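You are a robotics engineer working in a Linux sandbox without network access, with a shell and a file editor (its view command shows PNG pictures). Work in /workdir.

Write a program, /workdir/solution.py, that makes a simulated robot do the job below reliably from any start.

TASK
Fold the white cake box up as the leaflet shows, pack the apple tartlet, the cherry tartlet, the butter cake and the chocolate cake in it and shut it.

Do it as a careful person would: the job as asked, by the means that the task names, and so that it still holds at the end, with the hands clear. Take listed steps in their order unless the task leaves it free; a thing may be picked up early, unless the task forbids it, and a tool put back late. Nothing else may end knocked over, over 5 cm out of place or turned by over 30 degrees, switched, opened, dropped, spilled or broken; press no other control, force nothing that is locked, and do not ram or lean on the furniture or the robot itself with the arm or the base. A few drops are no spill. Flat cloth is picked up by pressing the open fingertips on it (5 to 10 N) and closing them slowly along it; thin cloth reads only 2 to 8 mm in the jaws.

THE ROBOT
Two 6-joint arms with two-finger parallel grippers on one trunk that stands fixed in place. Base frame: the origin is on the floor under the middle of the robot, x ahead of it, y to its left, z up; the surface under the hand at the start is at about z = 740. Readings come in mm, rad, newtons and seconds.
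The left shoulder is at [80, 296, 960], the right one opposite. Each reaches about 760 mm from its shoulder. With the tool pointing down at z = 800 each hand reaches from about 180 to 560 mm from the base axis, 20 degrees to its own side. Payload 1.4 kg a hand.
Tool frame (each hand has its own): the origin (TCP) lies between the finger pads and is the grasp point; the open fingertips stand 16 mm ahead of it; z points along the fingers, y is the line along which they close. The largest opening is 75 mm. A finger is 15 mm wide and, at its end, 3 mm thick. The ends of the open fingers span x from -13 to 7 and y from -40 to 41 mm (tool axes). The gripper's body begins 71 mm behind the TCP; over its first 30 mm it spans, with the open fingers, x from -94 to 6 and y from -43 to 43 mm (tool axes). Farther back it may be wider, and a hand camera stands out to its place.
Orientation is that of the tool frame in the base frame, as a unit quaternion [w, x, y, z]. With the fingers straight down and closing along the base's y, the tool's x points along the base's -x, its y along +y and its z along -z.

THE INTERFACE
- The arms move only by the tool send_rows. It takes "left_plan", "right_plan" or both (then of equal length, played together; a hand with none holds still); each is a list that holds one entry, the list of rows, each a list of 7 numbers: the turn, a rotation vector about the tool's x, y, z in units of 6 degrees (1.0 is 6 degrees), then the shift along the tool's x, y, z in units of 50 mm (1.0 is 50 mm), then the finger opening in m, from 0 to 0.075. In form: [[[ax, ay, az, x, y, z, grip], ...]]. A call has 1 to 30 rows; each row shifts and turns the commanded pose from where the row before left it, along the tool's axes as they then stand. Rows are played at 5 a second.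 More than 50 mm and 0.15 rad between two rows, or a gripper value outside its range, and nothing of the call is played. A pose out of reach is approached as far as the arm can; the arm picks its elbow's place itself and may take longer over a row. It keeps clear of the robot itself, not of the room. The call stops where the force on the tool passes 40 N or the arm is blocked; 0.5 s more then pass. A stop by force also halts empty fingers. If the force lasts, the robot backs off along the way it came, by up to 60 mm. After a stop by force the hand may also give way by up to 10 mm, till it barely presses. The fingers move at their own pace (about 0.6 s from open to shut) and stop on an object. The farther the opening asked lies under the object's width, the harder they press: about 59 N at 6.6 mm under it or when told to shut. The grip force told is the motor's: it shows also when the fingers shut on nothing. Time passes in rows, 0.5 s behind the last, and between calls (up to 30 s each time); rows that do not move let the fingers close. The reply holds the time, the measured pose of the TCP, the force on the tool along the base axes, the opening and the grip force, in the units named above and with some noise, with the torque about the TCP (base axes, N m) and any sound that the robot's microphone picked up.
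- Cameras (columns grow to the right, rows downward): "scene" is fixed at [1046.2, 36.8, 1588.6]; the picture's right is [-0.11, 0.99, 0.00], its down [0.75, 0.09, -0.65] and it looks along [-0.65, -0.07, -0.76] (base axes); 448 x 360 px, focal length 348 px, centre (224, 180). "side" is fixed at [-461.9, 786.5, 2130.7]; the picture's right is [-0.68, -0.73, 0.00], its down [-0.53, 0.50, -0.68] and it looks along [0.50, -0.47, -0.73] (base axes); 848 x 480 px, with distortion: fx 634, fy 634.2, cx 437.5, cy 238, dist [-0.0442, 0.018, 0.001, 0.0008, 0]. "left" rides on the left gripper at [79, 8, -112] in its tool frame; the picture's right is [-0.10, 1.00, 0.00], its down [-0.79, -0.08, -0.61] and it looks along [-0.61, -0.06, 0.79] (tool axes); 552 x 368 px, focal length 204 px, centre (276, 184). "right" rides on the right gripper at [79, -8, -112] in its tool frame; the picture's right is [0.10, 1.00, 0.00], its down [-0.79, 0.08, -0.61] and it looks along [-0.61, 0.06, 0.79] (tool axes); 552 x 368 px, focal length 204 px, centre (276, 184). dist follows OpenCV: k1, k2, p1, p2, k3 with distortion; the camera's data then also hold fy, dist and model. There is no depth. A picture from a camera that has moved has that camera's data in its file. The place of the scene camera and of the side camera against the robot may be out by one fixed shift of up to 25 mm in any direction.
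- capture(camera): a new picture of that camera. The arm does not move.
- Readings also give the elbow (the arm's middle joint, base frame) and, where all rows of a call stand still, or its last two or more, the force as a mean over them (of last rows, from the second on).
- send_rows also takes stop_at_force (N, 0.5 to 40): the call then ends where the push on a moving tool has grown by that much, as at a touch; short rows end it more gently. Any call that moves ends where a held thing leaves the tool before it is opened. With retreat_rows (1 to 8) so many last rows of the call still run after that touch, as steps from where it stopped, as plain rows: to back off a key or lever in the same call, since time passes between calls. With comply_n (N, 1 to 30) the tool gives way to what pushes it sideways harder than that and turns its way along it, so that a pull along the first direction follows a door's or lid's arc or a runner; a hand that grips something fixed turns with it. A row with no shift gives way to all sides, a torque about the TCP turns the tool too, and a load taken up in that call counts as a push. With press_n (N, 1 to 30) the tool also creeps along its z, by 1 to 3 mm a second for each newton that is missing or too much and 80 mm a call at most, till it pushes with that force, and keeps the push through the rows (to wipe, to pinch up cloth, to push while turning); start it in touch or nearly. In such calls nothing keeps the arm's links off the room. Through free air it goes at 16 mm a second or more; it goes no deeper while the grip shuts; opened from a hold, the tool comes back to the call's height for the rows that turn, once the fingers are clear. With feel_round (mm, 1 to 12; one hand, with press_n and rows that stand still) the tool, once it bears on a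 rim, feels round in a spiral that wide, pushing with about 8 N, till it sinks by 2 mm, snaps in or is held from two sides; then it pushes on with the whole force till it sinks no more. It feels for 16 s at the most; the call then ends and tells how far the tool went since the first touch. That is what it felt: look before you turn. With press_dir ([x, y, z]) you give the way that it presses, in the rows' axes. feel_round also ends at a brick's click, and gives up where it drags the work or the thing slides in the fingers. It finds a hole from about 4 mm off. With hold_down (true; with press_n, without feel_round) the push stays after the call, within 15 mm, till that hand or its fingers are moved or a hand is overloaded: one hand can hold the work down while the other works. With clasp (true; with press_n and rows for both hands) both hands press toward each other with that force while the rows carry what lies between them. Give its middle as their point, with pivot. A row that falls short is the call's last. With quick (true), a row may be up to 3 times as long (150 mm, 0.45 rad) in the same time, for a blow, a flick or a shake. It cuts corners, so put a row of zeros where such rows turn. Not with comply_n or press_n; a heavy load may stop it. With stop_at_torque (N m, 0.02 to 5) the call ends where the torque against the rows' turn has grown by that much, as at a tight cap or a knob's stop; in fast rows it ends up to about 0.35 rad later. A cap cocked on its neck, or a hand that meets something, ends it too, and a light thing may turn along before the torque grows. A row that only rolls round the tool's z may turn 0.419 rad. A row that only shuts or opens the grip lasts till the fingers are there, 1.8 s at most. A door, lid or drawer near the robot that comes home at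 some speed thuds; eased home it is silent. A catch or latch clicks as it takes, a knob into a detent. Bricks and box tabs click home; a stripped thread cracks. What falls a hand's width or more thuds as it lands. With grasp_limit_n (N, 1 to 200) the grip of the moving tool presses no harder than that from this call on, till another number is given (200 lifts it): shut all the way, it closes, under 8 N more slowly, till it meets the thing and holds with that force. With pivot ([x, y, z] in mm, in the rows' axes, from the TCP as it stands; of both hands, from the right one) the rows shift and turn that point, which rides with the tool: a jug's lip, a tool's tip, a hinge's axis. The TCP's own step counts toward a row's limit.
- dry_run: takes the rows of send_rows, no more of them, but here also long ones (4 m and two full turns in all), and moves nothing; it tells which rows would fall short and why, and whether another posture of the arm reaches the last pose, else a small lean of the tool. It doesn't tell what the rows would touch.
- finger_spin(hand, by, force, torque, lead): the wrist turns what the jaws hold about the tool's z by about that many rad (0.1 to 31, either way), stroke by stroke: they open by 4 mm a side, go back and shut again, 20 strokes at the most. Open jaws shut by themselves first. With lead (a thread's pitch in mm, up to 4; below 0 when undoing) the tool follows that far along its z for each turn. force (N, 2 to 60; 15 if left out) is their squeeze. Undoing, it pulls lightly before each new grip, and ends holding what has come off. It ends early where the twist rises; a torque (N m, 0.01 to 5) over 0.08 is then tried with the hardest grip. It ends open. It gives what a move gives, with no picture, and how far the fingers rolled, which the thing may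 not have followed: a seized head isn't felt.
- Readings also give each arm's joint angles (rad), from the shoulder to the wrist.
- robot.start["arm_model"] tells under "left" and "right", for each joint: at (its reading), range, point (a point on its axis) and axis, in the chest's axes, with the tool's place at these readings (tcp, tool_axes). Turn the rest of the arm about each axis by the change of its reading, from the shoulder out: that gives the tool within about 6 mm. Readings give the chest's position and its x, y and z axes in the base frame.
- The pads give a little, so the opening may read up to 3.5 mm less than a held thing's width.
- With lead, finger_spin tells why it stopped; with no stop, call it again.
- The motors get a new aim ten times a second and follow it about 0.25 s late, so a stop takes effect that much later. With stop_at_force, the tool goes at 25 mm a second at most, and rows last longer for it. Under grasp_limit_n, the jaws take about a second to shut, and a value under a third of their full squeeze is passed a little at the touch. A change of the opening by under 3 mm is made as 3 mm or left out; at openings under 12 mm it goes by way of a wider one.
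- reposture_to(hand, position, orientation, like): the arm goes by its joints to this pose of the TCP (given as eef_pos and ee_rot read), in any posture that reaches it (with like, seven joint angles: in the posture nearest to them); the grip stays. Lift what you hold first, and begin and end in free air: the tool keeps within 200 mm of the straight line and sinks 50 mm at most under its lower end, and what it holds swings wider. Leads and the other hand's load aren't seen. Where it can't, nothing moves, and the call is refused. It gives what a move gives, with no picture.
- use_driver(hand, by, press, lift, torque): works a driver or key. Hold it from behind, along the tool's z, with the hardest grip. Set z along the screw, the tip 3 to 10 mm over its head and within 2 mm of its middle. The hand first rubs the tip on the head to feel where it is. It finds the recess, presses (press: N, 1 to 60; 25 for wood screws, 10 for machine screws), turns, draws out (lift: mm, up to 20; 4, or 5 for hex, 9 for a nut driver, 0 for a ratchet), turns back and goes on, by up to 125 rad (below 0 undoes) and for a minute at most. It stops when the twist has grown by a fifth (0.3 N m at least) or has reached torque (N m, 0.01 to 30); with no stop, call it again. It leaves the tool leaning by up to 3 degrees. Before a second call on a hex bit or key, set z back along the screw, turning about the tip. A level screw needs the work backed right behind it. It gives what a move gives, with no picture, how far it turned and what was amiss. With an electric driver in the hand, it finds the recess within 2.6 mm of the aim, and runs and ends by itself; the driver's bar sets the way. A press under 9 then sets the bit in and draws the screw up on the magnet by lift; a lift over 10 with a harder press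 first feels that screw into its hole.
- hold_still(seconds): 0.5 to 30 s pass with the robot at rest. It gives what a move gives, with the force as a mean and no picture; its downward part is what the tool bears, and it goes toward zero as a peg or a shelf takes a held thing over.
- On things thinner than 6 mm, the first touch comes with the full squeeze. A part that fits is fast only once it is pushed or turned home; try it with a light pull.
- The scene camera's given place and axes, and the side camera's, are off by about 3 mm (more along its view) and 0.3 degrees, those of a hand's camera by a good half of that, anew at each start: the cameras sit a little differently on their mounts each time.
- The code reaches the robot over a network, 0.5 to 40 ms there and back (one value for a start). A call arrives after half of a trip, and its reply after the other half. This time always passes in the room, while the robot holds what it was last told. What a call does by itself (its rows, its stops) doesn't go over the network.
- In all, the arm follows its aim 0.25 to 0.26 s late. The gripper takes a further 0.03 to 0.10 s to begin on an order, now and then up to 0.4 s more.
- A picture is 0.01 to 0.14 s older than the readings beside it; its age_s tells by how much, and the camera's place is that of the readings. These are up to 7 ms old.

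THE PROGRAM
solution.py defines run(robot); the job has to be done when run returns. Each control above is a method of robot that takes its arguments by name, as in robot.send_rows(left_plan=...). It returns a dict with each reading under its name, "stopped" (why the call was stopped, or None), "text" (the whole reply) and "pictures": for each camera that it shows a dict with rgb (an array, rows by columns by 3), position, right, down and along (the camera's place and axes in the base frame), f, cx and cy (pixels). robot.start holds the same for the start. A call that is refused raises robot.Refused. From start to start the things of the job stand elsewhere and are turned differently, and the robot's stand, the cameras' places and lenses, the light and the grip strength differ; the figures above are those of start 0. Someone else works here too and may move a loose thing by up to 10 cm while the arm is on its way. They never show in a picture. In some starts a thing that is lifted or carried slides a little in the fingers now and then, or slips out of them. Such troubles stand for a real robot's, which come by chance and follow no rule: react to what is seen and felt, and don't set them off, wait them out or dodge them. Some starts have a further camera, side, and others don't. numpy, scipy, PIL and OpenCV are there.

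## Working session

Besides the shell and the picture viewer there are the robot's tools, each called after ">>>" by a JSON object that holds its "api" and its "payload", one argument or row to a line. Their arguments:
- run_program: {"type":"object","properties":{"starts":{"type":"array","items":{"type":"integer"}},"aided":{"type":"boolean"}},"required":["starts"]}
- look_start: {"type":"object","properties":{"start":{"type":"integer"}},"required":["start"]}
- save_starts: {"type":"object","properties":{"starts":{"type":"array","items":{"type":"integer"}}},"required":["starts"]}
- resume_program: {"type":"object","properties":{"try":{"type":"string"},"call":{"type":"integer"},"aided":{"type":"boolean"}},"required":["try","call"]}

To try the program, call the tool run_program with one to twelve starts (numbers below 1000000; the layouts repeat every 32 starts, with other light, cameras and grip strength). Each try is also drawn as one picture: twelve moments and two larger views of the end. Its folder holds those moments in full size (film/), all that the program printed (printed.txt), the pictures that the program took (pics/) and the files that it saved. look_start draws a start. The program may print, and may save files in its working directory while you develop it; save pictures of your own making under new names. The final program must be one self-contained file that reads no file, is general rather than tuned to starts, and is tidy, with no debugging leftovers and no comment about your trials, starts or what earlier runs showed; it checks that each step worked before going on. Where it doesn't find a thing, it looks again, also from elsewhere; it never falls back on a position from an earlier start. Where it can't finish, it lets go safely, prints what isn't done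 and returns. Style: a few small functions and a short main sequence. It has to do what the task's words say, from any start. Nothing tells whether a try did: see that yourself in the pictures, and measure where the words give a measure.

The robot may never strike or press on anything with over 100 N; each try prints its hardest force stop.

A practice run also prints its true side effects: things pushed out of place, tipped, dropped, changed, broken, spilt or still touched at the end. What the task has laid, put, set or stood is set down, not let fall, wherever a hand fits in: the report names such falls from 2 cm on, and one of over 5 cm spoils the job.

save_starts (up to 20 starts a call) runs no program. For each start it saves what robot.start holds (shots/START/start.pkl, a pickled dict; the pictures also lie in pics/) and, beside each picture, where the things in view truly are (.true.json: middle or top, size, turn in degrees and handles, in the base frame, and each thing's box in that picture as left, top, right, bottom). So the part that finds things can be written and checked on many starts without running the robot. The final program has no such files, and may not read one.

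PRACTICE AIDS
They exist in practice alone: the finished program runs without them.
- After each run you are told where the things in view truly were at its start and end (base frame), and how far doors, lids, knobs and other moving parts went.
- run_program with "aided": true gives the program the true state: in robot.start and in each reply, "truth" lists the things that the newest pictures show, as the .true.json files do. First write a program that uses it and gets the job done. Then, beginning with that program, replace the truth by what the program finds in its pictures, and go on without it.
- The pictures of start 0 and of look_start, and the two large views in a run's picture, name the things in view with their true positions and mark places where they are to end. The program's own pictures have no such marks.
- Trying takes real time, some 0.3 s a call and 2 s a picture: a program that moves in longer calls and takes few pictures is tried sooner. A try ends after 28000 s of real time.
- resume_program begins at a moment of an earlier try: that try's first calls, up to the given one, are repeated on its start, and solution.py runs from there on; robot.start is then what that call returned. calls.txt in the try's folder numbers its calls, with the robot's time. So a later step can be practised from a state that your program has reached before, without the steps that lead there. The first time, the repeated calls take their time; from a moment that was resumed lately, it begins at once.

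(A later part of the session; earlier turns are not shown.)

```bash
cd /workdir && cat src/c_arm.py src/d_vis.py
```

```text
def finger_balls():
    balls = []
    for h, thick in ((1, 2.2), (8, 3.7), (16, 5.4), (25, 7.3), (35, 9.5), (47, 15), (60, 23), (72, 28)):
        for x in np.linspace(6 - thick / 2, min(-4 - h, 30 - 1.6 * h) + thick / 2, 2 + h // 14):
            balls += [(x, s * thick / 2, 16 - h, thick / 2) for s in (1, -1)]
    return np.array(balls)


FINGERS = finger_balls()
HAND = np.array([(79, 0, -112, 24), (42, 0, -115, 12), (12, 0, -115, 12), (-44, -38, -125, 27), (-44, 38, -125, 27), (-44, 0, -140, 34)]
                + [(x, y, -82, 17) for x in (-78, -44, -10) for y in (-28, 0, 28)], float)
JAWS = np.array([(x, s * y, z, 12) for s in (1, -1) for x, y, z in ((-86, 52, -56), (-45, 52, -42), (-4, 56, -52), (-5, 44, 8))], float)
# The links' balls: how far along the link from its joint, how far out from it, radius.
LINKS = {3: np.array([(70, 0, 34), (60, 70, 30), (83, 72, 30), (0, 0, 48)]),
         2: np.array([(220, 8, 41), (155, 30, 36), (90, 37, 42), (20, 30, 60)]),
         1: np.array([(along, 0, 42) for along in (200, 150, 100, 50, 0)])}
NO_LOAD = np.zeros((0, 4))
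STAND = [block(np.eye(4), (-90, -430, 790), (165, 430, 851)), block(np.eye(4), (-120, -80, 0), (60, 80, 1600))]


class Arm:
    """One arm: its kinematics, how far it truly is from its readings, and the rows that steer it."""

    # The unknown errors: joint offsets, sag per N m, play of the wrist, gain of two joints, base pose,
    # camera mount, and what is left over at a single picture.
    SPREAD = np.r_[1, 1.5, 1.5, 2.5, 2.5, 4, 0.07, 0.1, 0.3, 0.4, 0.3, 1.0, 0.5, 4, 4, 4, 0.6, 1, 0.3, np.repeat([1.7, 0.2, 0.9, 0.2], 3)]
    TYPICAL = np.r_[np.zeros(6), 0.03, 0.05, 0.5, 0.5, 0.25, np.zeros(20)]
    STIFFNESS = np.array([80, 80, 80, 10, 10, 10])
    MASS = np.array([0, 1.5, 1.0, 0.47, 0.37, 0.55])
    FRICTION = np.radians([0.18, 0.7, 0.5, 0.33, 0.38, 0.42])
    DROOP = np.radians([0, 0.3, -0.3, 0, 0, 0])

    def __init__(self, start, name):
        model = start['arm_model'][name]
        self.name = name
        self.used = [i for i, a in enumerate(model['axis']) if np.any(a)]
        chest = pose(start['chest position'], square(start['chest axes']).T)
        self.at, self.range, point, axis = (np.array(model[k], float)[self.used] for k in ('at', 'range', 'point', 'axis'))
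        self.point, self.axis = apply(chest, point), np.array([chest[:3, :3] @ unit(a) for a in axis])
        self.point[4] = self.point[5] + self.axis[5] * (self.axis[5] @ (self.point[4] - self.point[5]))
        self.tool = chest @ pose(model['tcp'], square(model['tool_axes']).T)
        self.twist = np.array([np.r_[np.c_[np.cross(EYE, a), np.cross(p, a)], np.zeros((1, 4))] for p, a in zip(self.point, self.axis)])
        self.shells = {joint: np.c_[self.point[joint] + link[:, :2] @ [along, np.cross(along, self.axis[joint])], link[:, 2]]
                       for joint, link in LINKS.items() for along in [unit(self.point[joint + 1] - self.point[joint])]}
        self.errors = self.TYPICAL.copy()
        self.hear(start)
        self.rebase()
        self.grip, self.load = self.width, NO_LOAD

    def links(self, q):
        """How each link has moved from where the model has it."""
        return list(itertools.accumulate(np.moveaxis(screwed(self.twist, q - self.at), -3, 0), np.matmul))

    def chain(self, q):
        """The tool's pose as it is read."""
        return self.links(q)[5] @ self.tool

    def solve(self, T):
        """The joint angles for a pose, not checked against their ranges."""
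        (across, bend, roll), hats = self.axis[[1, 4, 5]], self.twist[:, :3, :3]
        out, M = hats[1] @ Z, T @ inv(self.tool)
        flat = lambda v: v @ out + 1j * v[..., 2]
        wrist = M[..., :3, :] @ np.r_[self.point[4], 1] - self.point[0]
        yaw = np.arctan2(wrist @ across, wrist @ out) * self.axis[0, 2]
        back = screwed(hats[0], -yaw)
        R = back @ M[..., :3, :3]
        tilt = (np.arccos(roll @ across) - np.arccos(np.clip(R @ roll @ across, -1, 1))) * np.sign(hats[4] @ roll @ across)
        pitch = np.angle(flat(screwed(hats[4], tilt) @ roll) / flat(R @ roll))
        rest = screwed(hats[4], -tilt) @ screwed(hats[1], -pitch) @ R @ bend
        spin = np.arctan2(rest @ hats[4].T @ roll, rest @ bend)
        shoulder, upper, fore, last = flat(np.diff(self.point[:5], axis=0))
        reach = flat((back @ wrist[..., None])[..., 0]) - shoulder - last * np.exp(-1j * pitch)
        fold = np.arccos(np.clip((abs(reach) ** 2 - abs(upper) ** 2 - abs(fore) ** 2) / (2 * abs(upper * fore)), -1, 1)) + np.angle(fore / upper)
        lift = np.angle((upper + fore * np.exp(-1j * fold)) / reach)
        return np.angle(np.exp(1j * (self.at + np.stack([yaw, lift, fold, pitch - lift - fold, tilt, spin], -1))))

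    def slack(self, q):
        """Degrees left to the nearest joint limit or to a stretched elbow."""
        return np.degrees(np.minimum(np.minimum(q - self.range[:, 0], self.range[:, 1] - q).min(-1), q[..., 2] - 0.45))

    def levers(self, q, masses, way):
        """The torque on each joint, in N m, of forces along one direction at points (x, y, z, 1) times their size that ride on the links."""
        links = np.stack(self.links(q), -3)
        beyond = np.flip(np.cumsum(np.flip(links @ masses[..., None], -3), -3), -3)
        R, local = links[..., :3, :3], beyond[..., :3, :] - links[..., :3, 3:] * beyond[..., 3:, :]
        speeds = self.twist[:, :3, :3] @ (np.swapaxes(R, -1, -2) @ local) + self.twist[:, :3, 3:] * beyond[..., 3:, :]
        return (R @ speeds)[..., 0] @ way / 1000

    def bend(self, q, x):
        """How far the joints truly are from their readings q, given the errors x."""
        middles = np.r_[(self.point[:-1] + self.point[1:]) / 2, [apply(self.tool, [-40, 0, -100])]]
        load = self.levers(q, self.MASS[:, None] * np.c_[middles, np.ones(6)], -9.81 * Z)
        d = x[:6] + np.r_[0, x[6:10], 0] * load + np.r_[x[11], 0, 0, 0, x[12], 0] * (q - [0.5, 0, 0, 0, 1.57, 0])
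        d[..., 3] += x[10] * np.tanh(load[..., 3] / 0.05)
        return np.radians(d)

    def base(self, x):
        return nudge(pose(self.point[0]), x[13:19]) @ pose(-self.point[0])

    def true(self, q=None, x=None):
        """Where the tool truly is at the readings q."""
        q, x = self.q if q is None else q, self.errors if x is None else x
        return nudge(self.base(x) @ self.chain(q + self.bend(q, x)), x[25:31])

    def joints(self, T):
        """The readings at which the tool truly is at T."""
        x = self.errors
        real = self.solve(inv(self.base(x)) @ T @ inv(nudge(np.eye(4), x[25:31])))
        return real - self.bend(real, x)

    def balls(self, q, width, T=None):
        """As balls: the fingers with their load, the hand, the links, and all with the room that the robot keeps for open fingers."""
        T, links = self.true(q) if T is None else T, self.links(q)
        fingers = np.r_[FINGERS + np.outer(np.sign(FINGERS[:, 1]), [0, width / 2, 0, 0]), self.load]
        hand, rest = moved(T, HAND), np.concatenate([moved(links[joint], shell) for joint, shell in self.shells.items()], -2)
        return moved(T, fingers), hand, rest, np.concatenate([moved(T, JAWS), hand, rest], -2)

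    def leaning(self, place, lean, yaw, way=0):
        """The orientation for fingers at a place, turned by yaw, that lean toward the arm's base or by way beside it."""
        away = np.degrees(np.arctan2(*(place - self.point[0])[1::-1]))
        return turn(turn(Z, away + way) @ Y, -lean) @ turn(Z, away + yaw) @ DOWN

    def hear(self, reply):
        w, *v = reply[self.name + '_ee_rot']
        self.read = pose(reply[self.name + '_eef_pos'], rot(2 * np.arctan2(np.linalg.norm(v), w) * unit(v)))
        self.q = (np.array(reply[self.name + '_joint angles'])[self.used] + self.solve(self.read)) / 2
        self.width, self.force = reply[self.name + '_width'], np.array(reply[self.name + '_force'])

    def rebase(self):
        self.sent, self.aim, self.lead = self.read, self.q, np.zeros(6)

    def settle(self):
        """In free air: if the joints are not where they were sent, work out again what the robot was last told."""
        astray = np.any(np.abs(self.q - self.aim) > 2 * self.FRICTION + 0.006)
        if astray:
            self.sent = self.chain(self.q + self.lead * self.FRICTION - self.DROOP)
        return astray

    def give(self, q, push):
        """How far the joints must be sent beyond q for the tips to push as asked."""
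        return self.levers(q, np.outer(np.arange(6) == 5, [*apply(self.tool, TIP), 1]), push) / self.STIFFNESS

    def lag(self, way):
        """The push along a direction that the tips lack to reach their aim."""
        give = self.give(self.q, way)
        return (give * self.STIFFNESS) @ (self.aim - self.q) / (give ** 2 @ self.STIFFNESS)

    def strength(self, q, way):
        """The hardest push along a direction for which the robot does not yet take the arm for blocked."""
        give = self.give(q, way)
        return np.minimum(0.18 / np.abs(give).max(-1), 140 / np.linalg.norm((self.chain(q + give) - self.chain(q))[..., 3], axis=-1))

    def row(self, q, grip, push):
        """The row that takes the joints to q. It leads them by what friction holds back and by the push."""
        q = np.clip(q, *self.range.T)
        self.lead = np.clip(self.lead + (q - self.aim) / 0.006, -1, 1)
        self.aim, self.grip = q, grip
        d = gap(self.sent, self.chain(np.clip(q + self.lead * self.FRICTION - self.DROOP + self.give(q, push), *self.range.T)))
        d /= max(1, np.linalg.norm(d[:3]) / 49, np.linalg.norm(d[3:]) / 8.5)
        self.sent = nudge(self.sent, d)
        return [*map(float, d[3:] / 6), *map(float, d[:3] / 50), float(np.clip(grip, 0, 75) / 1000)]


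def rim(outline, step=4.0):
    """Points along an outline, and its direction at each."""
    corners = np.c_[outline, np.zeros(len(outline))]
    sides = [(a, b, int(np.linalg.norm(b - a) / step)) for a, b in zip(corners, np.roll(corners, -1, 0))]
    return np.array([(a + (b - a) * (k + 0.5) / n, unit(b - a)) for a, b, n in sides for k in range(n)]).swapaxes(0, 1)


RIMS = {name: rim(panel[3]) for name, panel in PANELS.items()}
RIMS['floor'] = np.hstack([RIMS['floor'], *map(rim, SLOTS)])
CELL = 4.0
GRID = np.stack(np.meshgrid(np.arange(0, 1100, CELL), np.arange(-760, 760, CELL), [TABLE]), -1)[:, :, 0]


def blueness(rgb):
    return np.log((rgb[..., 2] + 8) / (rgb[..., 0] + 8))


def sample(image, uv, border=cv2.BORDER_REPLICATE):
    return cv2.remap(image, *np.moveaxis(uv, -1, 0).astype(np.float32), cv2.INTER_LINEAR, borderMode=border)


def grown(mask, by):
    """The mask grown by so many pixels, or shrunk if that is below 0."""
    disc = cv2.getStructuringElement(cv2.MORPH_ELLIPSE, (2 * abs(by) + 1,) * 2)
    return (cv2.dilate if by > 0 else cv2.erode)(mask.astype(np.uint8), disc) > 0


def draw(shape, panels):
    """A mask of polygons, each given as rings in pixels."""
    mask = np.zeros(shape, np.uint8)
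    for rings in panels:
        cv2.fillPoly(mask, [np.int32(8 * np.clip(ring, -2e4, 2e4)) for ring in rings], 1, shift=3)
    return mask


def faces(box, state):
    """Both faces and the middle of every panel, as rings of corners."""
    return [[apply(T, np.c_[ring, np.full(len(ring), z)]) for ring in [PANELS[name][3]] + SLOTS * (name == 'floor')]
            for name, T in panel_poses(box, state).items() for z in (-SKIN, 0, SKIN)]


class View:
    """A picture with its camera's pose, sorted by colour into the blue table and the white card."""

    def __init__(self, pic):
        self.pose = pose(pic['position'], square([pic['right'], pic['down'], pic['along']]).T)
        self.focus, self.centre = pic['f'], np.array([pic['cx'], pic['cy']]) - 0.5
        self.rgb = cv2.GaussianBlur(pic['rgb'].astype(np.float32), (0, 0), 0.7)
        self.shape, blue = self.rgb.shape[:2], blueness(self.rgb)
        self.tint = blue - np.median(np.r_[0.4, blue[(blue > 0.2) & (self.rgb[..., 2] > 70)]])
        self.table = (self.tint > -0.2) & (self.rgb[..., 2] > 60)
        self.card = (self.tint < -0.2) & (self.tint > -0.75) & (self.rgb.min(2) > 75)
        self.evidence = 1.0 * self.card - self.table

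    def pixels(self, points, camera=None):
        """Where points lie in the picture, for the camera's own pose or another."""
        d = apply(inv(self.pose if camera is None else camera), points)
        return self.focus * d[..., :2] / np.maximum(d[..., 2:], 5.0) + self.centre

    def at(self, layer, points=GRID):
        """A layer of the picture as seen at points in the room; 0 outside the picture."""
        return sample(layer.astype(np.float32), np.clip(self.pixels(points), -9, 9e3), cv2.BORDER_CONSTANT)

    def silhouette(self, box, state, camera=None):
        return draw(self.shape, [[self.pixels(ring, camera) for ring in rings] for rings in faces(box, state)])

    def belies(self, box, state, camera=None):
        """Whether the table shows where the box should be."""
        inside = grown(self.silhouette(box, state, camera), -4)
        return self.table[inside].sum() > 0.04 * self.card[inside].sum() + 60

    def search(self, place, state, within):
        """The places within a distance of this one where the box's shape fits the picture best, the best first."""
        evidence, eye, found = self.at(self.evidence), self.pose[:3, 3], []
        cast = lambda P: (eye + (P - eye) * (eye[2] - TABLE) / np.maximum(eye[2] - P[:, 2:], 20))[:, :2]
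        for yaw in range(-180, 180, 4):
            shape = draw((201, 201), [[(cast(ring) - place[:2]) / CELL + 100 for ring in rings] for rings in faces(on_table(*place[:2], yaw), state)[1::3]]) > 0
            inner, outer = shape & ~grown(shape, -6), grown(shape, 4) & ~shape
            fit = cv2.filter2D(evidence, -1, sum(k * part / (1 + part.sum()) for k, part in ((1, shape), (1, inner), (-2, outer))), borderType=cv2.BORDER_CONSTANT)
            fit -= 9 * (np.linalg.norm(GRID[..., :2] - place[:2], axis=-1) > within)
            found.append((fit.max(), *GRID.reshape(-1, 3)[fit.argmax(), :2], yaw))
        peaks = [f for k, f in enumerate(found) if f[0] >= max(found[(k + d) % len(found)][0] for d in range(-5, 6))]
        yield from (np.array(f[1:]) for f in sorted(peaks, reverse=True)[:2])

    def cakes(self, around):
        """The warm-coloured discs of a cake's size near a point and at its height: how sure they are, how much green they have, and their places."""
        steps = np.arange(-80, 81) * 1.5
        grid = around + np.stack(np.meshgrid(steps, steps, [0]), -1)[:, :, 0]
        rgb = self.at(self.rgb, grid)
        slope = (cv2.Sobel(np.log(rgb + 12), -1, 1, 0) + 1j * cv2.Sobel(np.log(rgb + 12), -1, 0, 1)) ** 2
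        edge, near = slope.sum(2) / (np.abs(slope).sum(2) + 0.3), steps[60:101] + 1j * steps[60:101, None]
        ring, disc = np.exp(2j * np.angle(near) - (np.abs(near) - 25) ** 2 / 4), np.abs(near) < 21
        over = lambda layer, kernel: cv2.filter2D(np.float32(layer), -1, kernel, borderType=cv2.BORDER_CONSTANT)
        fit = sum(over(part(edge), part(ring) / np.abs(ring).sum()) for part in (np.real, np.imag))
        warm, green = (over(layer, disc / disc.sum()) for layer in (rgb[..., 0] > 1.2 * rgb[..., 2], rgb[..., 1]))
        peaks = (fit > 0.36) & (warm > 0.6) & (fit == cv2.dilate(fit, np.ones((25, 25))))
        return list(zip(fit[peaks], green[peaks], grid[peaks]))

    def outline(self, camera, state):
        """The points of the panels' rims that lie on the box's silhouette: panel, places in it, outward directions in the picture."""
        mask, found = 255 * self.silhouette(np.eye(4), state, camera), []
        for (name, T), face in itertools.product(panel_poses(np.eye(4), state).items(), (SKIN * Z, -SKIN * Z)):
            (P, along), C = RIMS[name], inv(T) @ camera
            uv, ahead, inward, behind = (self.pixels(P + face + d, C) for d in (0, along, np.cross(Z, along), -2 * face))
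            out = (ahead - uv)[:, ::-1] * (1, -1) / (np.linalg.norm(ahead - uv, axis=1)[:, None] + 1e-9)
            out *= np.sign(np.sum(out * (uv - inward), 1))[:, None]
            ok = (apply(inv(C), P)[:, 2] > 30) & np.all((uv > 4) & (uv + 5 < self.shape[::-1]), 1) & (np.sum(out * (uv - behind), 1) >= 0)
            ok &= sample(mask, (uv + 2.2 * out)[None])[0] < 60
            if ok.any():
                found.append((name, P[ok] + face, out[ok]))
        return found

    def edges(self, uv, out, reach):
        """How far out from each point the best step from card to table lies, and whether there is one."""
        steps = np.arange(-reach - 3, reach + 3.01, 0.5)
        rgb = sample(self.rgb, uv[:, None] + out[:, None] * steps[:, None])
        inner, outer, slope = rgb[:, :-12], rgb[:, 12:], rgb[:, 5:-7, 0] - rgb[:, 7:-5, 0]
        ok = (blueness(outer) - blueness(inner) > 0.15) & (inner[..., 0] > np.maximum(1.15 * outer[..., 0], 60))
        ok &= (outer[..., 2] > 0.25 * inner[..., 2]) & (inner[..., 2] > 0.75 * inner[..., 0])
        score = ok * slope * (1 - 0.5 * (steps[6:-6] / reach) ** 2)
        i, k = np.arange(len(uv)), np.clip(score.argmax(1), 1, score.shape[1] - 2)
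        a, b, c = (slope[i, k + d] for d in (-1, 0, 1))
        return steps[6 + k] + np.clip(0.25 * (a - c) / np.minimum(a - 2 * b + c, -1e-3), -0.5, 0.5), score[i, k] > 6

    def fit(self, camera, cover, state, free, reaches):
        """Lay the model's outline on the picture's. Given are the camera's pose in the box's frame with its covariance, and
        the spreads of the angles to be measured. Returns the camera's nudge, its covariance and the new state, or None."""
        prior = np.diag(np.r_[np.zeros(6), 1 / np.square(list(free.values()))])
        prior[:6, :6] = np.linalg.inv(cover)
        guess = lambda x: (nudge(camera, x), {**state, **{name: state.get(name, 0) + by for name, by in zip(free, x[6:])}})

        def where(x):
            C, angles = guess(x)
            poses = panel_poses(inv(C), angles)
            return self.pixels(np.vstack([apply(poses[name], P) for name, P, _ in points]), np.eye(4))

        x = np.zeros(len(prior))
        for reach in reaches:
            points = self.outline(*guess(x))
            if not points:
                return None
            out, uv, dx = np.vstack([p[2] for p in points]), where(x), 0 * x
            off, seen = self.edges(uv, out, reach)
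            J = np.stack([np.sum((where(x + 0.05 * e) - uv) * out, 1) / 0.05 for e in np.eye(len(x))], 1)
            for k in range(8):
                weight = 0.5 * seen / (1 + ((off - J @ dx) / max(0.6, reach / (2 + k))) ** 2)
                H = (J.T * weight) @ J + prior
                dx = np.linalg.solve(H, (J.T * weight) @ off - prior @ x)
            x = x + dx
        good = np.sum(seen & (np.abs(off - J @ dx) < 1.2))
        self.stats = good, seen.sum(), len(seen)
        if good >= max(30, 0.7 * seen.sum(), 0.15 * len(seen)):
            return x[:6], np.linalg.inv(H)[:6, :6], guess(x)[1]


def likeliest(views, box, state, loose):
    """The state with the loose panels at the angles that explain the pictures best. Panels that hang together are varied together."""
    worth = lambda s: sum(view.evidence[view.silhouette(box, s) > 0].sum() - 3 * sum(abs(s.get(n, 0) - state.get(n, 0)) for n in loose) for view in views)
    best = state
    for names, step in [(pair, 10) for pair in zip(loose, loose[1:])] + [([name], 3) for name in loose]:
        best = max([best] + [{**best, **dict(zip(names, angles))} for angles in itertools.product(range(0, 101, step), repeat=len(names))], key=worth)
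    return best
```

```bash
cd /workdir && cat src/e_rig.py src/f_find.py
```

```text
NO_PUSH = np.zeros(3)
TOP = block(np.eye(4), (100, -2000, 600), (2000, 2000, TABLE))
AMPLE = 20.0
NEAR, FAR = (12, 8, 5, 3, 3), (24, 16, 10, 6, 4, 3)


class Rig:
    """Both arms, what is known of the box and of the things round it, and moves that keep clear of them."""

    def __init__(self, robot):
        self.robot = robot
        self.arms = [Arm(robot.start, name) for name in SIGN]
        self.place, self.angles = np.array([420.0, 0, 0]), {}
        self.table, self.tall, self.low = None, [], []
        self.cover = np.diag(np.r_[99, 99, 30, Arm.SPREAD, Arm.SPREAD] ** 2)
        self.holder, self.clicks = None, 0
        self.random = np.random.default_rng(0)

    @property
    def box(self):
        return on_table(*self.place)

    def other(self, arm):
        return self.arms[arm is self.arms[0]]

    def scene(self, without=(), box=None, **angles):
        """The box's panels as blocks, with some creases at other angles."""
        blocks = panel_blocks(self.box if box is None else box, {**self.angles, **angles})
        return blocks, blocks[[name not in without for name in BRICK_NAMES]]

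    def margin(self, arm, q, width, scene, others=NO_LOAD, T=None):
        """How freely the arm stands at q, in mm; below 0 it cannot stand there."""
        fingers, hand, links, hull = arm.balls(q, width, T)
        things = [*STAND, *self.tall, *self.low]
        own = np.linalg.norm(hand[..., None, :3] - links[..., None, 4:, :3], axis=-1) - hand[..., 3:] - links[..., None, 4:, 3]
        return np.min([2.5 * arm.slack(q), room(hull[..., len(JAWS):, :], [TOP, *things, *scene[0]]) - 5, room(fingers, things) - 3,
                       4 * room(fingers, scene[1]), 4 * ((fingers[..., 2] - fingers[..., 3]).min(-1) - TABLE + 7),
                       own.min((-1, -2)) + 10, room(hull, STAND) - 10, apart(hull, others) - 15], 0)

    def body(self, arm, q=None):
        return arm.balls(arm.aim if q is None else q, 0)[3]

    def swept(self, option):
        """The balls of an option's arm at all its stations: where they are, and where they are sent to make their push."""
        arm, _, stations = option[:3]
        qs = arm.joints(np.array([station[0] for station in stations]))
        sent = [q + arm.give(q, station[3]) if station[3:] else q for q, station in zip(qs, stations)]
        return self.body(arm, np.array([qs, sent])).reshape(2, -1, 4)

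    def ranked(self, options, others=NO_LOAD, least=0):
        """Those options (arm, cost, [(pose, opening, scene)], details) that have the least margin asked, with their scores, the best first."""
        options, groups = list(options), collections.defaultdict(list)
        margins = np.full(len(options), AMPLE)
        for k, (arm, _, stations, *_) in enumerate(options):
            for T, width, scene, *_ in stations[-1:] + stations[:-1]:
                groups[arm, width, id(scene)].append((k, T, scene))
        for (arm, width, _), group in groups.items():
            if alive := [(k, T) for k, T, _ in group if margins[k] >= least]:
                ks, T = map(np.array, zip(*alive))
                q = arm.joints(T)
                margin = 2.5 * arm.slack(q)
                if (within := margin >= least).any():
                    margin[within] = self.margin(arm, q[within], width, group[0][2], others, T[within])
                np.minimum.at(margins, ks, margin)
        return sorted(((margin - option[1], option) for margin, option in zip(margins, options) if margin >= least), key=lambda pair: -pair[0])

    def hear(self, reply):
        self.clicks += str(reply.get('heard')).count('click')
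        for arm in self.arms:
            arm.hear(reply)

    def wait(self, seconds):
        self.hear(self.robot.hold_still(seconds=seconds))

    def play(self, plans, **options):
        """Run each arm in plans through its steps (joint angles, opening, push); tell whether all were played."""
        while all(plans.values()):
            sent, rows = {arm: [(arm.sent, arm.aim)] for arm in plans}, {arm: [] for arm in plans}
            for arm, steps in plans.items():
                for step in steps[:30]:
                    rows[arm].append(arm.row(*step))
                    sent[arm].append((arm.sent, arm.aim))
            self.reply = self.robot.send_rows(**{arm.name + '_plan': [rows[arm]] for arm in plans}, **options)
            self.hear(self.reply)
            short = re.search(r'row (\d+).*short by ([\d.]+) mm', ' '.join(str(self.reply[key]) for key in self.reply if 'out of reach' in key))
            done = 30
            if self.reply['stopped']:
                log('STOP', self.reply['stopped'])
                for arm in plans:
                    arm.rebase()
                slid = re.search(r'row (\d+).*left the tool', self.reply['stopped'])
                if slid and len(arm.load):
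                    arm.load = NO_LOAD
                    return False
                if not slid:
                    return False
                done = int(slid[1]) - 1
            elif short:
                log('SHORT', short[0])
                for arm in plans:
                    (before, arm.aim), (after, _) = sent[arm][int(short[1]) - 1:][:2]
                    step = gap(before, after)
                    arm.sent = nudge(before, step * max(0, 1 - float(short[2]) / (np.linalg.norm(step[:3]) + 0.1)))
                return False
            plans = {arm: steps[done:] for arm, steps in plans.items()}
        return True

    def together(self, moves, **options):
        """Move each arm in moves through its (poses, openings, pushes)."""
        plans = {arm: list(zip(arm.joints(np.array(poses)), np.broadcast_to(arm.grip if grip is None else grip, len(poses)), np.broadcast_to(push, (len(poses), 3))))
                 for arm, (poses, grip, push) in moves.items()}
        if not self.play(plans, **options):
            raise Trouble('an arm was stopped')

    def move(self, arm, poses, grip=None, push=NO_PUSH, **options):
        self.together({arm: (poses, grip, push)}, **options)

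    def go(self, arm, T, grip=None, push=NO_PUSH, step=15.0, **options):
        self.move(arm, line(arm.true(arm.aim), T, step), grip, push, **options)

    def route(self, arm, goal, width):
        """Joint angles along a free way to the goal: straight if possible, else by way of higher places."""
        scene, others, ends = self.scene(), self.body(self.other(arm)), np.array([arm.aim, goal])
        places, leeway = arm.true(ends)[:, :3, 3], np.minimum(self.margin(arm, ends, width, scene, others), 15) - 2

        def leg(a, b):
            n = int(max(np.abs(b - a).max() / 0.12, np.abs(b - a)[:5].sum() / 0.16, np.abs(b - a)[:3].sum() / 0.075)) + 1
            return np.r_[np.linspace(a, b, n + 1)[1:], [b]]

        def via(q, reach):
            T = pose(self.random.normal([-0.2 * reach, 0, reach], reach / 3)) @ arm.true(q)
            return arm.joints(nudge(T, np.r_[0, 0, 0, self.random.normal(0, reach / 8, 3)]))

        for attempt in range(300):
            a, b = (via(q, self.random.uniform(40, 90 + attempt % 150 * 3)) for q in ends)
            stops = np.array([arm.aim, *([], [b], [a], [a, b])[min(attempt, 3)], goal])
            if arm.slack(stops[1:-1]).min(initial=9) > 3:
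                qs = np.vstack([leg(*pair) for pair in zip(stops, stops[1:])])
                wanted = np.minimum((leeway + 0.2 * cdist(arm.true(qs)[:, :3, 3], places)).min(1), 2.5 * arm.slack(qs) - 0.1)
                if np.all(self.margin(arm, qs, width, scene, others) >= np.minimum(wanted, 35 if attempt < 150 else 10)):
                    return qs
        raise Trouble(f'no free way for the {arm.name} arm')

    def travel(self, arm, T, grip=None):
        grip = arm.grip if grip is None else grip
        if not self.play({arm: [(q, grip, NO_PUSH) for q in self.route(arm, arm.joints(T), grip)]}):
            raise Trouble(f'the {arm.name} arm was stopped on its way')
        if arm.settle():
            log('RESYNC', arm.name, np.degrees(arm.q - arm.aim))
            self.play({arm: [(arm.aim, grip, NO_PUSH)] * 2})

    def park(self, arm):
        home = tool_at([270, -300 * SIGN[arm.name], TABLE + 190], DOWN)
        if np.abs(arm.joints(home) - arm.aim).max() > 0.05:
            self.travel(arm, home)

    def make_room(self, arm):
        """Park an arm; if the other is in its way, that one first."""
        try:
            self.park(arm)
        except Trouble:
            self.park(self.other(arm))
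            self.park(arm)

    def clear(self):
        for arm in self.arms:
            self.make_room(arm)

    def snap(self, arm):
        """A view from a hand's camera, placed where that truly is."""
        reply = self.robot.capture(camera=arm.name)
        self.truth = reply.get('truth')
        view = View(reply['pictures'][arm.name]); self.last = view
        view.arm, view.mount, view.pic = arm, inv(arm.read) @ view.pose, reply['pictures'][arm.name]
        arm.errors[25:] = 0
        view.pose = nudge(arm.true() @ view.mount, arm.errors[19:25])
        return view

    def match(self, view, place, drift, free, reaches):
        """Fit the box to a view, and learn from that where the box, its free panels and the arm are. Tells whether it fitted."""
        arm, n, cover = view.arm, len(Arm.SPREAD), self.cover.copy()
        own = np.arange(n) + 3 + n * self.arms.index(arm)
        cover[own[25:]] = cover[:, own[25:]] = 0
        cover[own[25:], own[25:]] = Arm.SPREAD[25:] ** 2
        cover[:3, :3] += np.diag(np.square([drift[0], drift[0], drift[1]]))
        camera = lambda x: inv(on_table(*x[:3])) @ nudge(arm.true(x=x[own]) @ view.mount, x[own[19:25]])
        x = np.r_[place, self.arms[0].errors, self.arms[1].errors]
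        C, J = camera(x), np.zeros((6, len(x)))
        for i in (0, 1, 2, *own):
            J[:, i] = gap(C, camera(x + 0.01 * (np.arange(len(x)) == i))) / 0.01
        S = J @ cover @ J.T
        fit = view.fit(C, S, self.angles, free, reaches)
        record(self, view, C, S, free, fit)
        if not fit or view.belies(inv(nudge(C, fit[0])), fit[2], np.eye(4)):
            return False
        shift, spread, self.angles = fit
        K = cover @ J.T @ np.linalg.inv(S)
        x += K @ shift
        x += K @ gap(camera(x), nudge(C, shift))
        self.cover = cover - K @ (S - spread) @ K.T
        self.place, self.arms[0].errors, self.arms[1].errors = x[:3], x[3:3 + n], x[3 + n:]
        view.pose = self.box @ camera(x)
        return True

    def look(self, arm, drift=(0.5, 0.2), free={}):
        """Check the box from where the hand is. It may have moved by about so many mm and degrees."""
        view = self.snap(arm)
        view.fitted = self.match(view, self.place, drift, free, NEAR)
        if not view.fitted and view.belies(self.box, self.angles):
            raise Trouble('the box is not as expected')
        return view

    def confirm(self, arm, panel, least, spread):
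        """See that a panel, just let go, stays up."""
        view = self.look(arm, (2, 1), {panel: spread})
        if not view.fitted or min(self.angles[panel], likeliest([view], self.box, self.angles, [panel])[panel]) < least:
            raise Trouble(f'the {panel} is not seen to stay up')

    def search(self, arm, loose, earlier):
        """Find the box wherever it is in the hand's picture, and, with the earlier views, how its loose panels stand."""
        view, angles, known = self.snap(arm), self.angles, self.table is not None
        for place in itertools.chain([self.place] * known, view.search(self.place, angles, 170 if known else 400)):
            self.angles = likeliest([*earlier, view], on_table(*place), angles, loose)
            if self.match(view, place, (5, 2) if place is self.place else (60, 15), dict.fromkeys(loose, 4 if earlier else 8), FAR):
                return view
        self.angles = angles


def viewing(rig, arm, target, distance, yaw):
    """Ways to look at a point from that far, with the hand turned by about yaw from the way to its base."""
    sight, scene = turn(Y, -14) @ Z, rig.scene()
    for lean, more, extra in itertools.product(range(0, 51, 10), (0, -20, 20), (0, 50, 100)):
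        R = arm.leaning(target, lean, yaw + more)
        yield arm, lean / 5 + abs(more) / 10 + extra / 20, [(tool_at(target, R, HAND[0, :3] + (distance + extra) * sight), 75, scene)]


def face(rig, arm, target, distance, yaw=0):
    """Turn a hand's camera on a point of the table, if there is a way."""
    best = rig.ranked(viewing(rig, arm, np.r_[target[:2], TABLE], distance, yaw), rig.body(rig.other(arm)))
    if best:
        rig.travel(arm, best[0][1][2][0][0], 75)
    return bool(best)


def sight(rig, arm, loose, earlier):
    """A view of the whole box. If the box is not found, the hand looks from other places."""
    for shift, yaw in (((0, 0), 0), ((0, 0), 40), ((0, 160), -20), ((0, -160), 20), ((120, 0), -40)):
        view = face(rig, arm, rig.place[:2] + shift, 320, yaw) and rig.search(arm, loose, earlier)
        if view:
            return view
    raise Trouble('the box is not to be seen')


def chart(rig, views):
    """Map the table and what stands on it: that is wherever no view shows the table or the box."""
    free = sum(view.at(grown(grown(view.table, -1), 1) | grown(view.silhouette(rig.box, rig.angles), 3)) for view in views) > 0.5
    outlines = lambda mask: [np.float32(CELL * ring[:, 0] + GRID[0, 0, :2]) for ring in cv2.findContours(np.uint8(mask), cv2.RETR_EXTERNAL, cv2.CHAIN_APPROX_SIMPLE)[0]]
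    first = rig.table is None
    if first:
        rig.table = cv2.convexHull(max(outlines(grown(free, -4)), key=cv2.contourArea))[:, 0]
    taken = draw(free.shape, [[(rig.table - GRID[0, 0, :2]) / CELL]]) & ~free
    warm = sum(view.at((view.tint < -0.95) & (view.rgb[..., 0] > 70)) for view in views) > 0.5
    rig.low = []
    for ring in outlines(grown(grown(taken, -4), 4)):
        centre, size, yaw = cv2.minAreaRect(ring)
        if np.prod(size) < 5e4 and warm[draw(free.shape, [[(ring - GRID[0, 0, :2]) / CELL]]) > 0].mean() > 0.2:
            rig.low.append(block(on_table(*centre, yaw), np.r_[size, 0] / -2 - (3, 3, 0), np.r_[size, 56] / 2 + (3, 3, 0)))
        elif first and np.prod(size) > 2e4:
            corners = cv2.approxPolyDP(ring, 12, True)[:, 0]
            walls = [block(on_table(*a, np.degrees(np.arctan2(*(b - a)[::-1]))), (0, -5, 0), (np.linalg.norm(b - a), 5, 300)) for a, b in zip(corners, np.roll(corners, -1, 0))]
            rig.tall += [wall for wall in walls if room(np.array([[350, y, TABLE, 0] for y in (-150, 0, 150)]), wall) < 450]


def survey(rig, loose=()):
    """Find the box and chart the table. The first time, more views also teach how the arms differ from their readings."""
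    rig.clear()
    views = []
    for arm in rig.arms:
        views.append(sight(rig, arm, loose, views))
        beside = (470, -320 * SIGN[arm.name])
        for target, distance, yaw in [(rig.place, 220, 55), (rig.place, 220, -55)] * (rig.table is None) + [(beside, 340, 0)]:
            if face(rig, arm, target, distance, yaw):
                views.append(rig.snap(arm))
                if not loose:
                    rig.match(views[-1], rig.place, (0.5, 0.2), {}, FAR)
        rig.park(arm)
        views.append(rig.snap(arm))
    chart(rig, views)
    note_views(rig, views)


def spot_cakes(rig):
    """Look into the box and at the low things, if need be from more sides. Returns the cakes' tops: those on the left first, and there the lighter."""
    found, places = [], [np.r_[rig.place[:2], TABLE + 21]] + [np.r_[-b[:, 3] @ b[:, :2], TABLE + 26] for b in rig.low]
    for yaw in (0, 60, -60):
        for place in places:
            arm = rig.arms[int(place[1] > 0)]
            rig.make_room(rig.other(arm))
            if face(rig, arm, place, 250, yaw):
                found += rig.snap(arm).cakes(place); note_cake(rig, rig.last, place)
        cakes = []
        for sure, green, top in sorted(found, key=lambda cake: -cake[0]):
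            if sure > 0.42 and all(np.linalg.norm(top - other) > 42 for *_, other in cakes):
                cakes.append((top[1] < rig.place[1], -green, top))
        log('cakes seen', *[(round(float(f[0]), 2), f[2][:2].round()) for f in found])
        if len(cakes) >= 4:
            return [top for *_, top in sorted(cakes[:4], key=lambda cake: cake[:2])]
    raise Trouble('not all four cakes are to be seen')
```

```bash
cd /workdir && cat src/g_plan.py
```

```text
STRADDLE = 34.0
KEEPS = 0.59  # The part of its greatest bend that a crease keeps.
DOUBLE = 'front', 'top', 'inner', 'right front ear', 'left front ear'


def facing(normal, along, lean, flip):
    """A tool orientation that closes along normal and points along the other direction, leaned round normal."""
    y = flip * unit(normal)
    z = turn(unit(normal), lean) @ unit(along - y * (y @ along))
    return np.c_[np.cross(y, z), y, z]


def first(ranking):
    return ranking[0][1] if ranking else None


def steer(rig, arm, rows):
    """Play rows of a pose and a push, both in the box's frame, and perhaps an opening."""
    poses, pushes, *widths = zip(*rows)
    rig.move(arm, [rig.box @ T for T in poses], *widths, push=np.array(pushes) @ rig.box[:3, :3].T)


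def pressing(rig, spots, force, option):
    """Ways for the other hand's shut fingers to hold the box down at one of the spots, well away from what the option raises."""
    arm, blocks = rig.other(option[0]), np.unique(np.vstack([station[2][0] for station in option[2][::2]]), axis=0)
    wide, now = blocks.copy(), rig.scene()
    wide[np.abs(wide[:, 2, 2]) < 0.97, :, 4] += 7
    scene, places = (blocks, wide), apply(rig.box, np.c_[spots, np.full(len(spots), 3)])
    turns = [(lean, arm.leaning(places.mean(0), lean, yaw, way)) for lean in (0, 20, 35) for way in (0, -35, 35, -70, 70)[:1 + lean] for yaw in range(-90, 91, 45)]
    leans, poses = map(np.array, zip(*((lean, tool_at(place + 5 * abs(R[2, 0]) * Z, R)) for place in places for lean, R in turns)))
    for lean, T, able in zip(leans, poses, np.minimum(force, arm.strength(arm.joints(poses), -Z))):
        if able > 0.75 * force:
            yield arm, lean / 20 + force - able, [(pose(45 * Z) @ T, 0, now), (pose(6 * Z) @ T, 0, scene, -able * Z)], inv(rig.box) @ T, able


def best_pair(rig, options, holds, least):
    """The best option for one hand that leaves room for one of the holds of the other, and that hold."""
    best, top, known, swept = None, -np.inf, {}, {}
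    for score, option in rig.ranked(options, least=least)[:16]:
        arm, own = option[0], rig.swept(option)
        if arm not in known:
            known[arm] = rig.ranked((hold for hold in holds(option) if hold[0] is not arm), least=least)
        for other, hold in itertools.takewhile(lambda pair: min(score, pair[0] - option[1]) > top + 1, known[arm]):
            if id(hold) not in swept:
                swept[id(hold)] = rig.swept(hold)
            balls, sent = swept[id(hold)]
            margin = apart(balls, own[0]) - 15
            worth = min(score, other - option[1], margin - option[1] - hold[1])
            if margin >= least and worth > top and min(apart(sent, own[1]), room(sent, STAND)) > 18:
                best, top = (option, hold), worth
    return best


def let_go(rig):
    """Lift the hand that holds the box down."""
    arm, rig.holder = rig.holder, None
    if arm:
        rig.go(arm, arm.true(arm.aim))
        rig.go(arm, pose(45 * Z) @ arm.true(arm.aim))


def held_down(rig, what, ways, spots, force, wishes):
    """Pick one of the ways to do a step, and let the other hand hold the box down at one of the spots."""
    holds = functools.partial(pressing, rig, spots, force)
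    option, (holder, _, _, G, force) = arrange(rig, what, lambda least: best_pair(rig, ways(), holds, least), wishes)
    rig.make_room(option[0])
    rig.travel(holder, pose(45 * Z) @ rig.box @ G, 0)
    rig.look(holder)
    rig.holder = holder
    steer(rig, holder, [(pose(up * Z) @ G, NO_PUSH) for up in (35, 25, 16, 9, 4, 1, 0)] + [(G, -part * force * Z) for part in (0.1, 0.25, 0.45, 0.65, 0.85, 1)])
    return option


def pinching(rig, panel, spots, leans, states, now=None, width=STRADDLE):
    """Ways to pinch a panel and follow it through the states. Shutting the fingers twists it to the first of them."""
    now, words = now or rig.angles, panel.split()
    ahead, parts = abs(states[0].get(panel, 0) - now.get(panel, 0)), DOUBLE if panel == 'front' else [panel]
    mirror = [SIGN.get(words[0], 1), -1 if 'front' in words else 1, 1]
    picks = [states[k] for k in np.unique(np.linspace(0, len(states) - 1, 6).astype(int))]
    frames = [(panel_poses(rig.box, state)[panel], rig.scene(parts, **state)) for state in picks]
    now, scene = panel_poses(rig.box, now)[panel], rig.scene(parts, **now)
    square_on, width = np.cross(PANELS[panel][2], Z), width + 0.5 * ahead
    for spot, lean, flip in itertools.product(spots, leans, (1, -1)):
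        spot = np.r_[spot, 0][:3] * mirror
        G = tool_at(spot, facing(Z, square_on, lean, flip))
        T = tool_at(apply(now, spot), (frames[0][0] @ G)[:3, :3])
        stations = [(backed(T, by), width, scene) for by in (45, 0)] + [(P @ G, 3, scene) for P, scene in frames]
        for arm in rig.arms:
            yield arm, ahead / 8, stations, panel, G, states


def pinch(rig, grasp, loose):
    """Come up to a panel, measure the loose angles unless that is None, and shut the fingers on it."""
    arm, _, stations, panel, G, states = grasp
    rig.travel(arm, *stations[0][:2])
    if loose is not None:
        rig.look(arm, free=loose)
    spot = apply(panel_poses(rig.box, rig.angles)[panel] @ G, TIP)
    twisted = {**rig.angles, panel: max(rig.angles.get(panel, 0), states[0].get(panel, 0))}
    end = panel_poses(rig.box, twisted)[panel] @ G
    T = tool_at(spot, end[:3, :3])
    shut = line(T, end, 6)
    rig.move(arm, line(arm.true(arm.aim), backed(T, 35)) + line(backed(T, 35), T, 8))
    rig.move(arm, shut + shut[-1:] * 3, np.r_[np.linspace(arm.grip, 14, len(shut)), 0, 0, 0]); peek(rig, 'pinched', arm)
    if arm.width < 1:
        raise Trouble(f'missed the {panel}')
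    rig.angles, arm.bite = twisted, inv(panel_poses(rig.box, twisted)[panel]) @ arm.true()


def follow(rig, grasp, *stops, push=NO_PUSH, helper=None):
    """Take the pinched panel through the stops. A push given as a number is square to the lid."""
    states = sweep(rig.angles, *stops)
    frames = [panel_poses(rig.box, state) for state in states]
    push = np.array([push * F['lid'][:3, 2] for F in frames]) if np.isscalar(push) else push
    rig.together({way[0]: ([F[way[3]] @ way[4] for F in frames], None, force) for way, force in ((grasp, push), (helper, -0.5 * push - 2 * Z)) if way})
    rig.angles = states[-1]


def carried(rig, grasp):
    """Update the box's place and pitch from where the hand that pinches it has got to."""
    arm, _, _, panel, _, _ = grasp
    poses = panel_poses(rig.box, rig.angles)
    floor = arm.true() @ inv(arm.bite) @ inv(poses[panel]) @ poses['floor']
    yaw = np.degrees(np.arctan2(floor[1, 0], floor[0, 0]))
    rig.place = np.r_[(apply(floor, -74 * Y) + turn(Z, yaw) @ (74 * Y))[:2], rig.place[2] + wrap(yaw - rig.place[2])]
    pitched = {'pitch': np.degrees(np.arcsin(floor[2, 1]))} if rig.angles.get('pitch') else {}
    rig.angles = {name: a for name, a in rig.angles.items() if name in PANELS} | pitched


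def release(rig, arm, width=STRADDLE, **options):
    T = arm.true(arm.aim)
    rig.move(arm, [T] * 2 + line(T, backed(T, 45)), width, **options)


PLACES = np.array(list(itertools.product(range(280, 561, 20), range(-200, 201, 25), range(-180, 180, 10))), float)


def stretched(places):
    """Places (x, y, yaw) as points that lie as far apart as the box has to move between them."""
    x, y, yaw = np.transpose(places)
    return np.c_[x, y, 130 * np.cos(np.radians(yaw)), 130 * np.sin(np.radians(yaw))]


def free(rig, places):
    """At which places the blank lies well on the table and clear of the things round it. Near its own place it may be as close to them as now."""
    points = np.vstack([apply(T, RIMS[name][0][::3]) for name, T in panel_poses(np.eye(4), rig.angles).items()])
    balls, things, places = np.c_[points, np.zeros(len(points))], [*STAND, *rig.tall, *rig.low], np.r_[[rig.place], places]
    gaps = np.array([min(room(moved(on_table(*place), balls), things), cv2.pointPolygonTest(rig.table, place[:2], True) - 45) for place in places])
    return (gaps > np.minimum(12, gaps[0] - 2 + 0.1 * cdist(stretched(places), stretched(places[:1]))[:, 0]))[1:]


def way_to(rig, wishes, good):
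    """A chain of free places back to the box's own from one that is good, sought near those wished for and their mirror images."""
    places = np.r_[[rig.place], PLACES[free(rig, PLACES)]]
    points, wishes = stretched(places), stretched(wishes + [(x, -y, -180 - yaw) for x, y, yaw in wishes])
    far, before = dijkstra(KDTree(points).sparse_distance_matrix(KDTree(points), 42), indices=0, return_predecessors=True)
    order = np.argsort(0.15 * far + cdist(points, wishes, 'seuclidean', V=(1, 3, 1, 1)).min(1))
    try:
        for k in [k for k in order if 0 < far[k] < np.inf][:400]:
            rig.place = places[k]
            if good():
                return places[list(itertools.takewhile(bool, itertools.accumulate(before, lambda k, _: before[k], initial=k)))]
    finally:
        rig.place = places[0]
    raise Trouble('no good place for the box')


def shifted(rig, place):
    dx, dy = (inv(rig.box) @ on_table(*place))[:2, 3]
    return {'dx': dx, 'dy': dy, 'spin': wrap(place[2] - rig.place[2])}


def drag(rig, chain):
    """Drag the box by a side straight to the first place of the chain that it can be brought to. Returns the places before that."""
    sides = [side for side in SIDES if rig.angles.get(side, 0) > 60]
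    for n, goal in enumerate(chain):
        states = sweep(rig.angles, shifted(rig, goal))
        ways = (way for side in sides for way in pinching(rig, side, [(116, y) for y in (-35, 0, 35)], range(-40, 41, 10), states))
        ways = ((arm, cost, stations + [(backed(stations[-1][0], 35), *stations[-1][1:])], *rest) for arm, cost, stations, *rest in ways)
        if free(rig, np.linspace(rig.place, np.r_[goal[:2], rig.place[2] + states[-1]['spin']], len(states))).all() and (best := rig.ranked(ways)):
            log('plan move', rig.place.round(), goal)
            grasp = best[0][1]
            rig.make_room(rig.other(grasp[0]))
            pinch(rig, grasp, {grasp[3]: 3})
            follow(rig, grasp, shifted(rig, goal))
            carried(rig, grasp)
            release(rig, grasp[0])
            rig.look(grasp[0], (4, 2)); peek(rig, 'moved', grasp[0])
            return chain[:n]
    raise Trouble('no way to drag the box')


def arrange(rig, what, plan, wishes):
    """The plan for a step, after moving the box if there is none where it is now. A plan is asked for with the least margin that it must have."""
    for now, there in ((0, 2), (-2, 4), (-3, 6)):
        if found := plan(now):
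            log('plan', what, *[(o[0].name, round(o[1], 1)) for o in ([found] if isinstance(found[0], Arm) else found) if len(o) > 3])
            return found
        chain = way_to(rig, wishes, lambda: plan(there))
        while len(chain):
            chain = drag(rig, chain)
    raise Trouble(f'no way to {what}')
```

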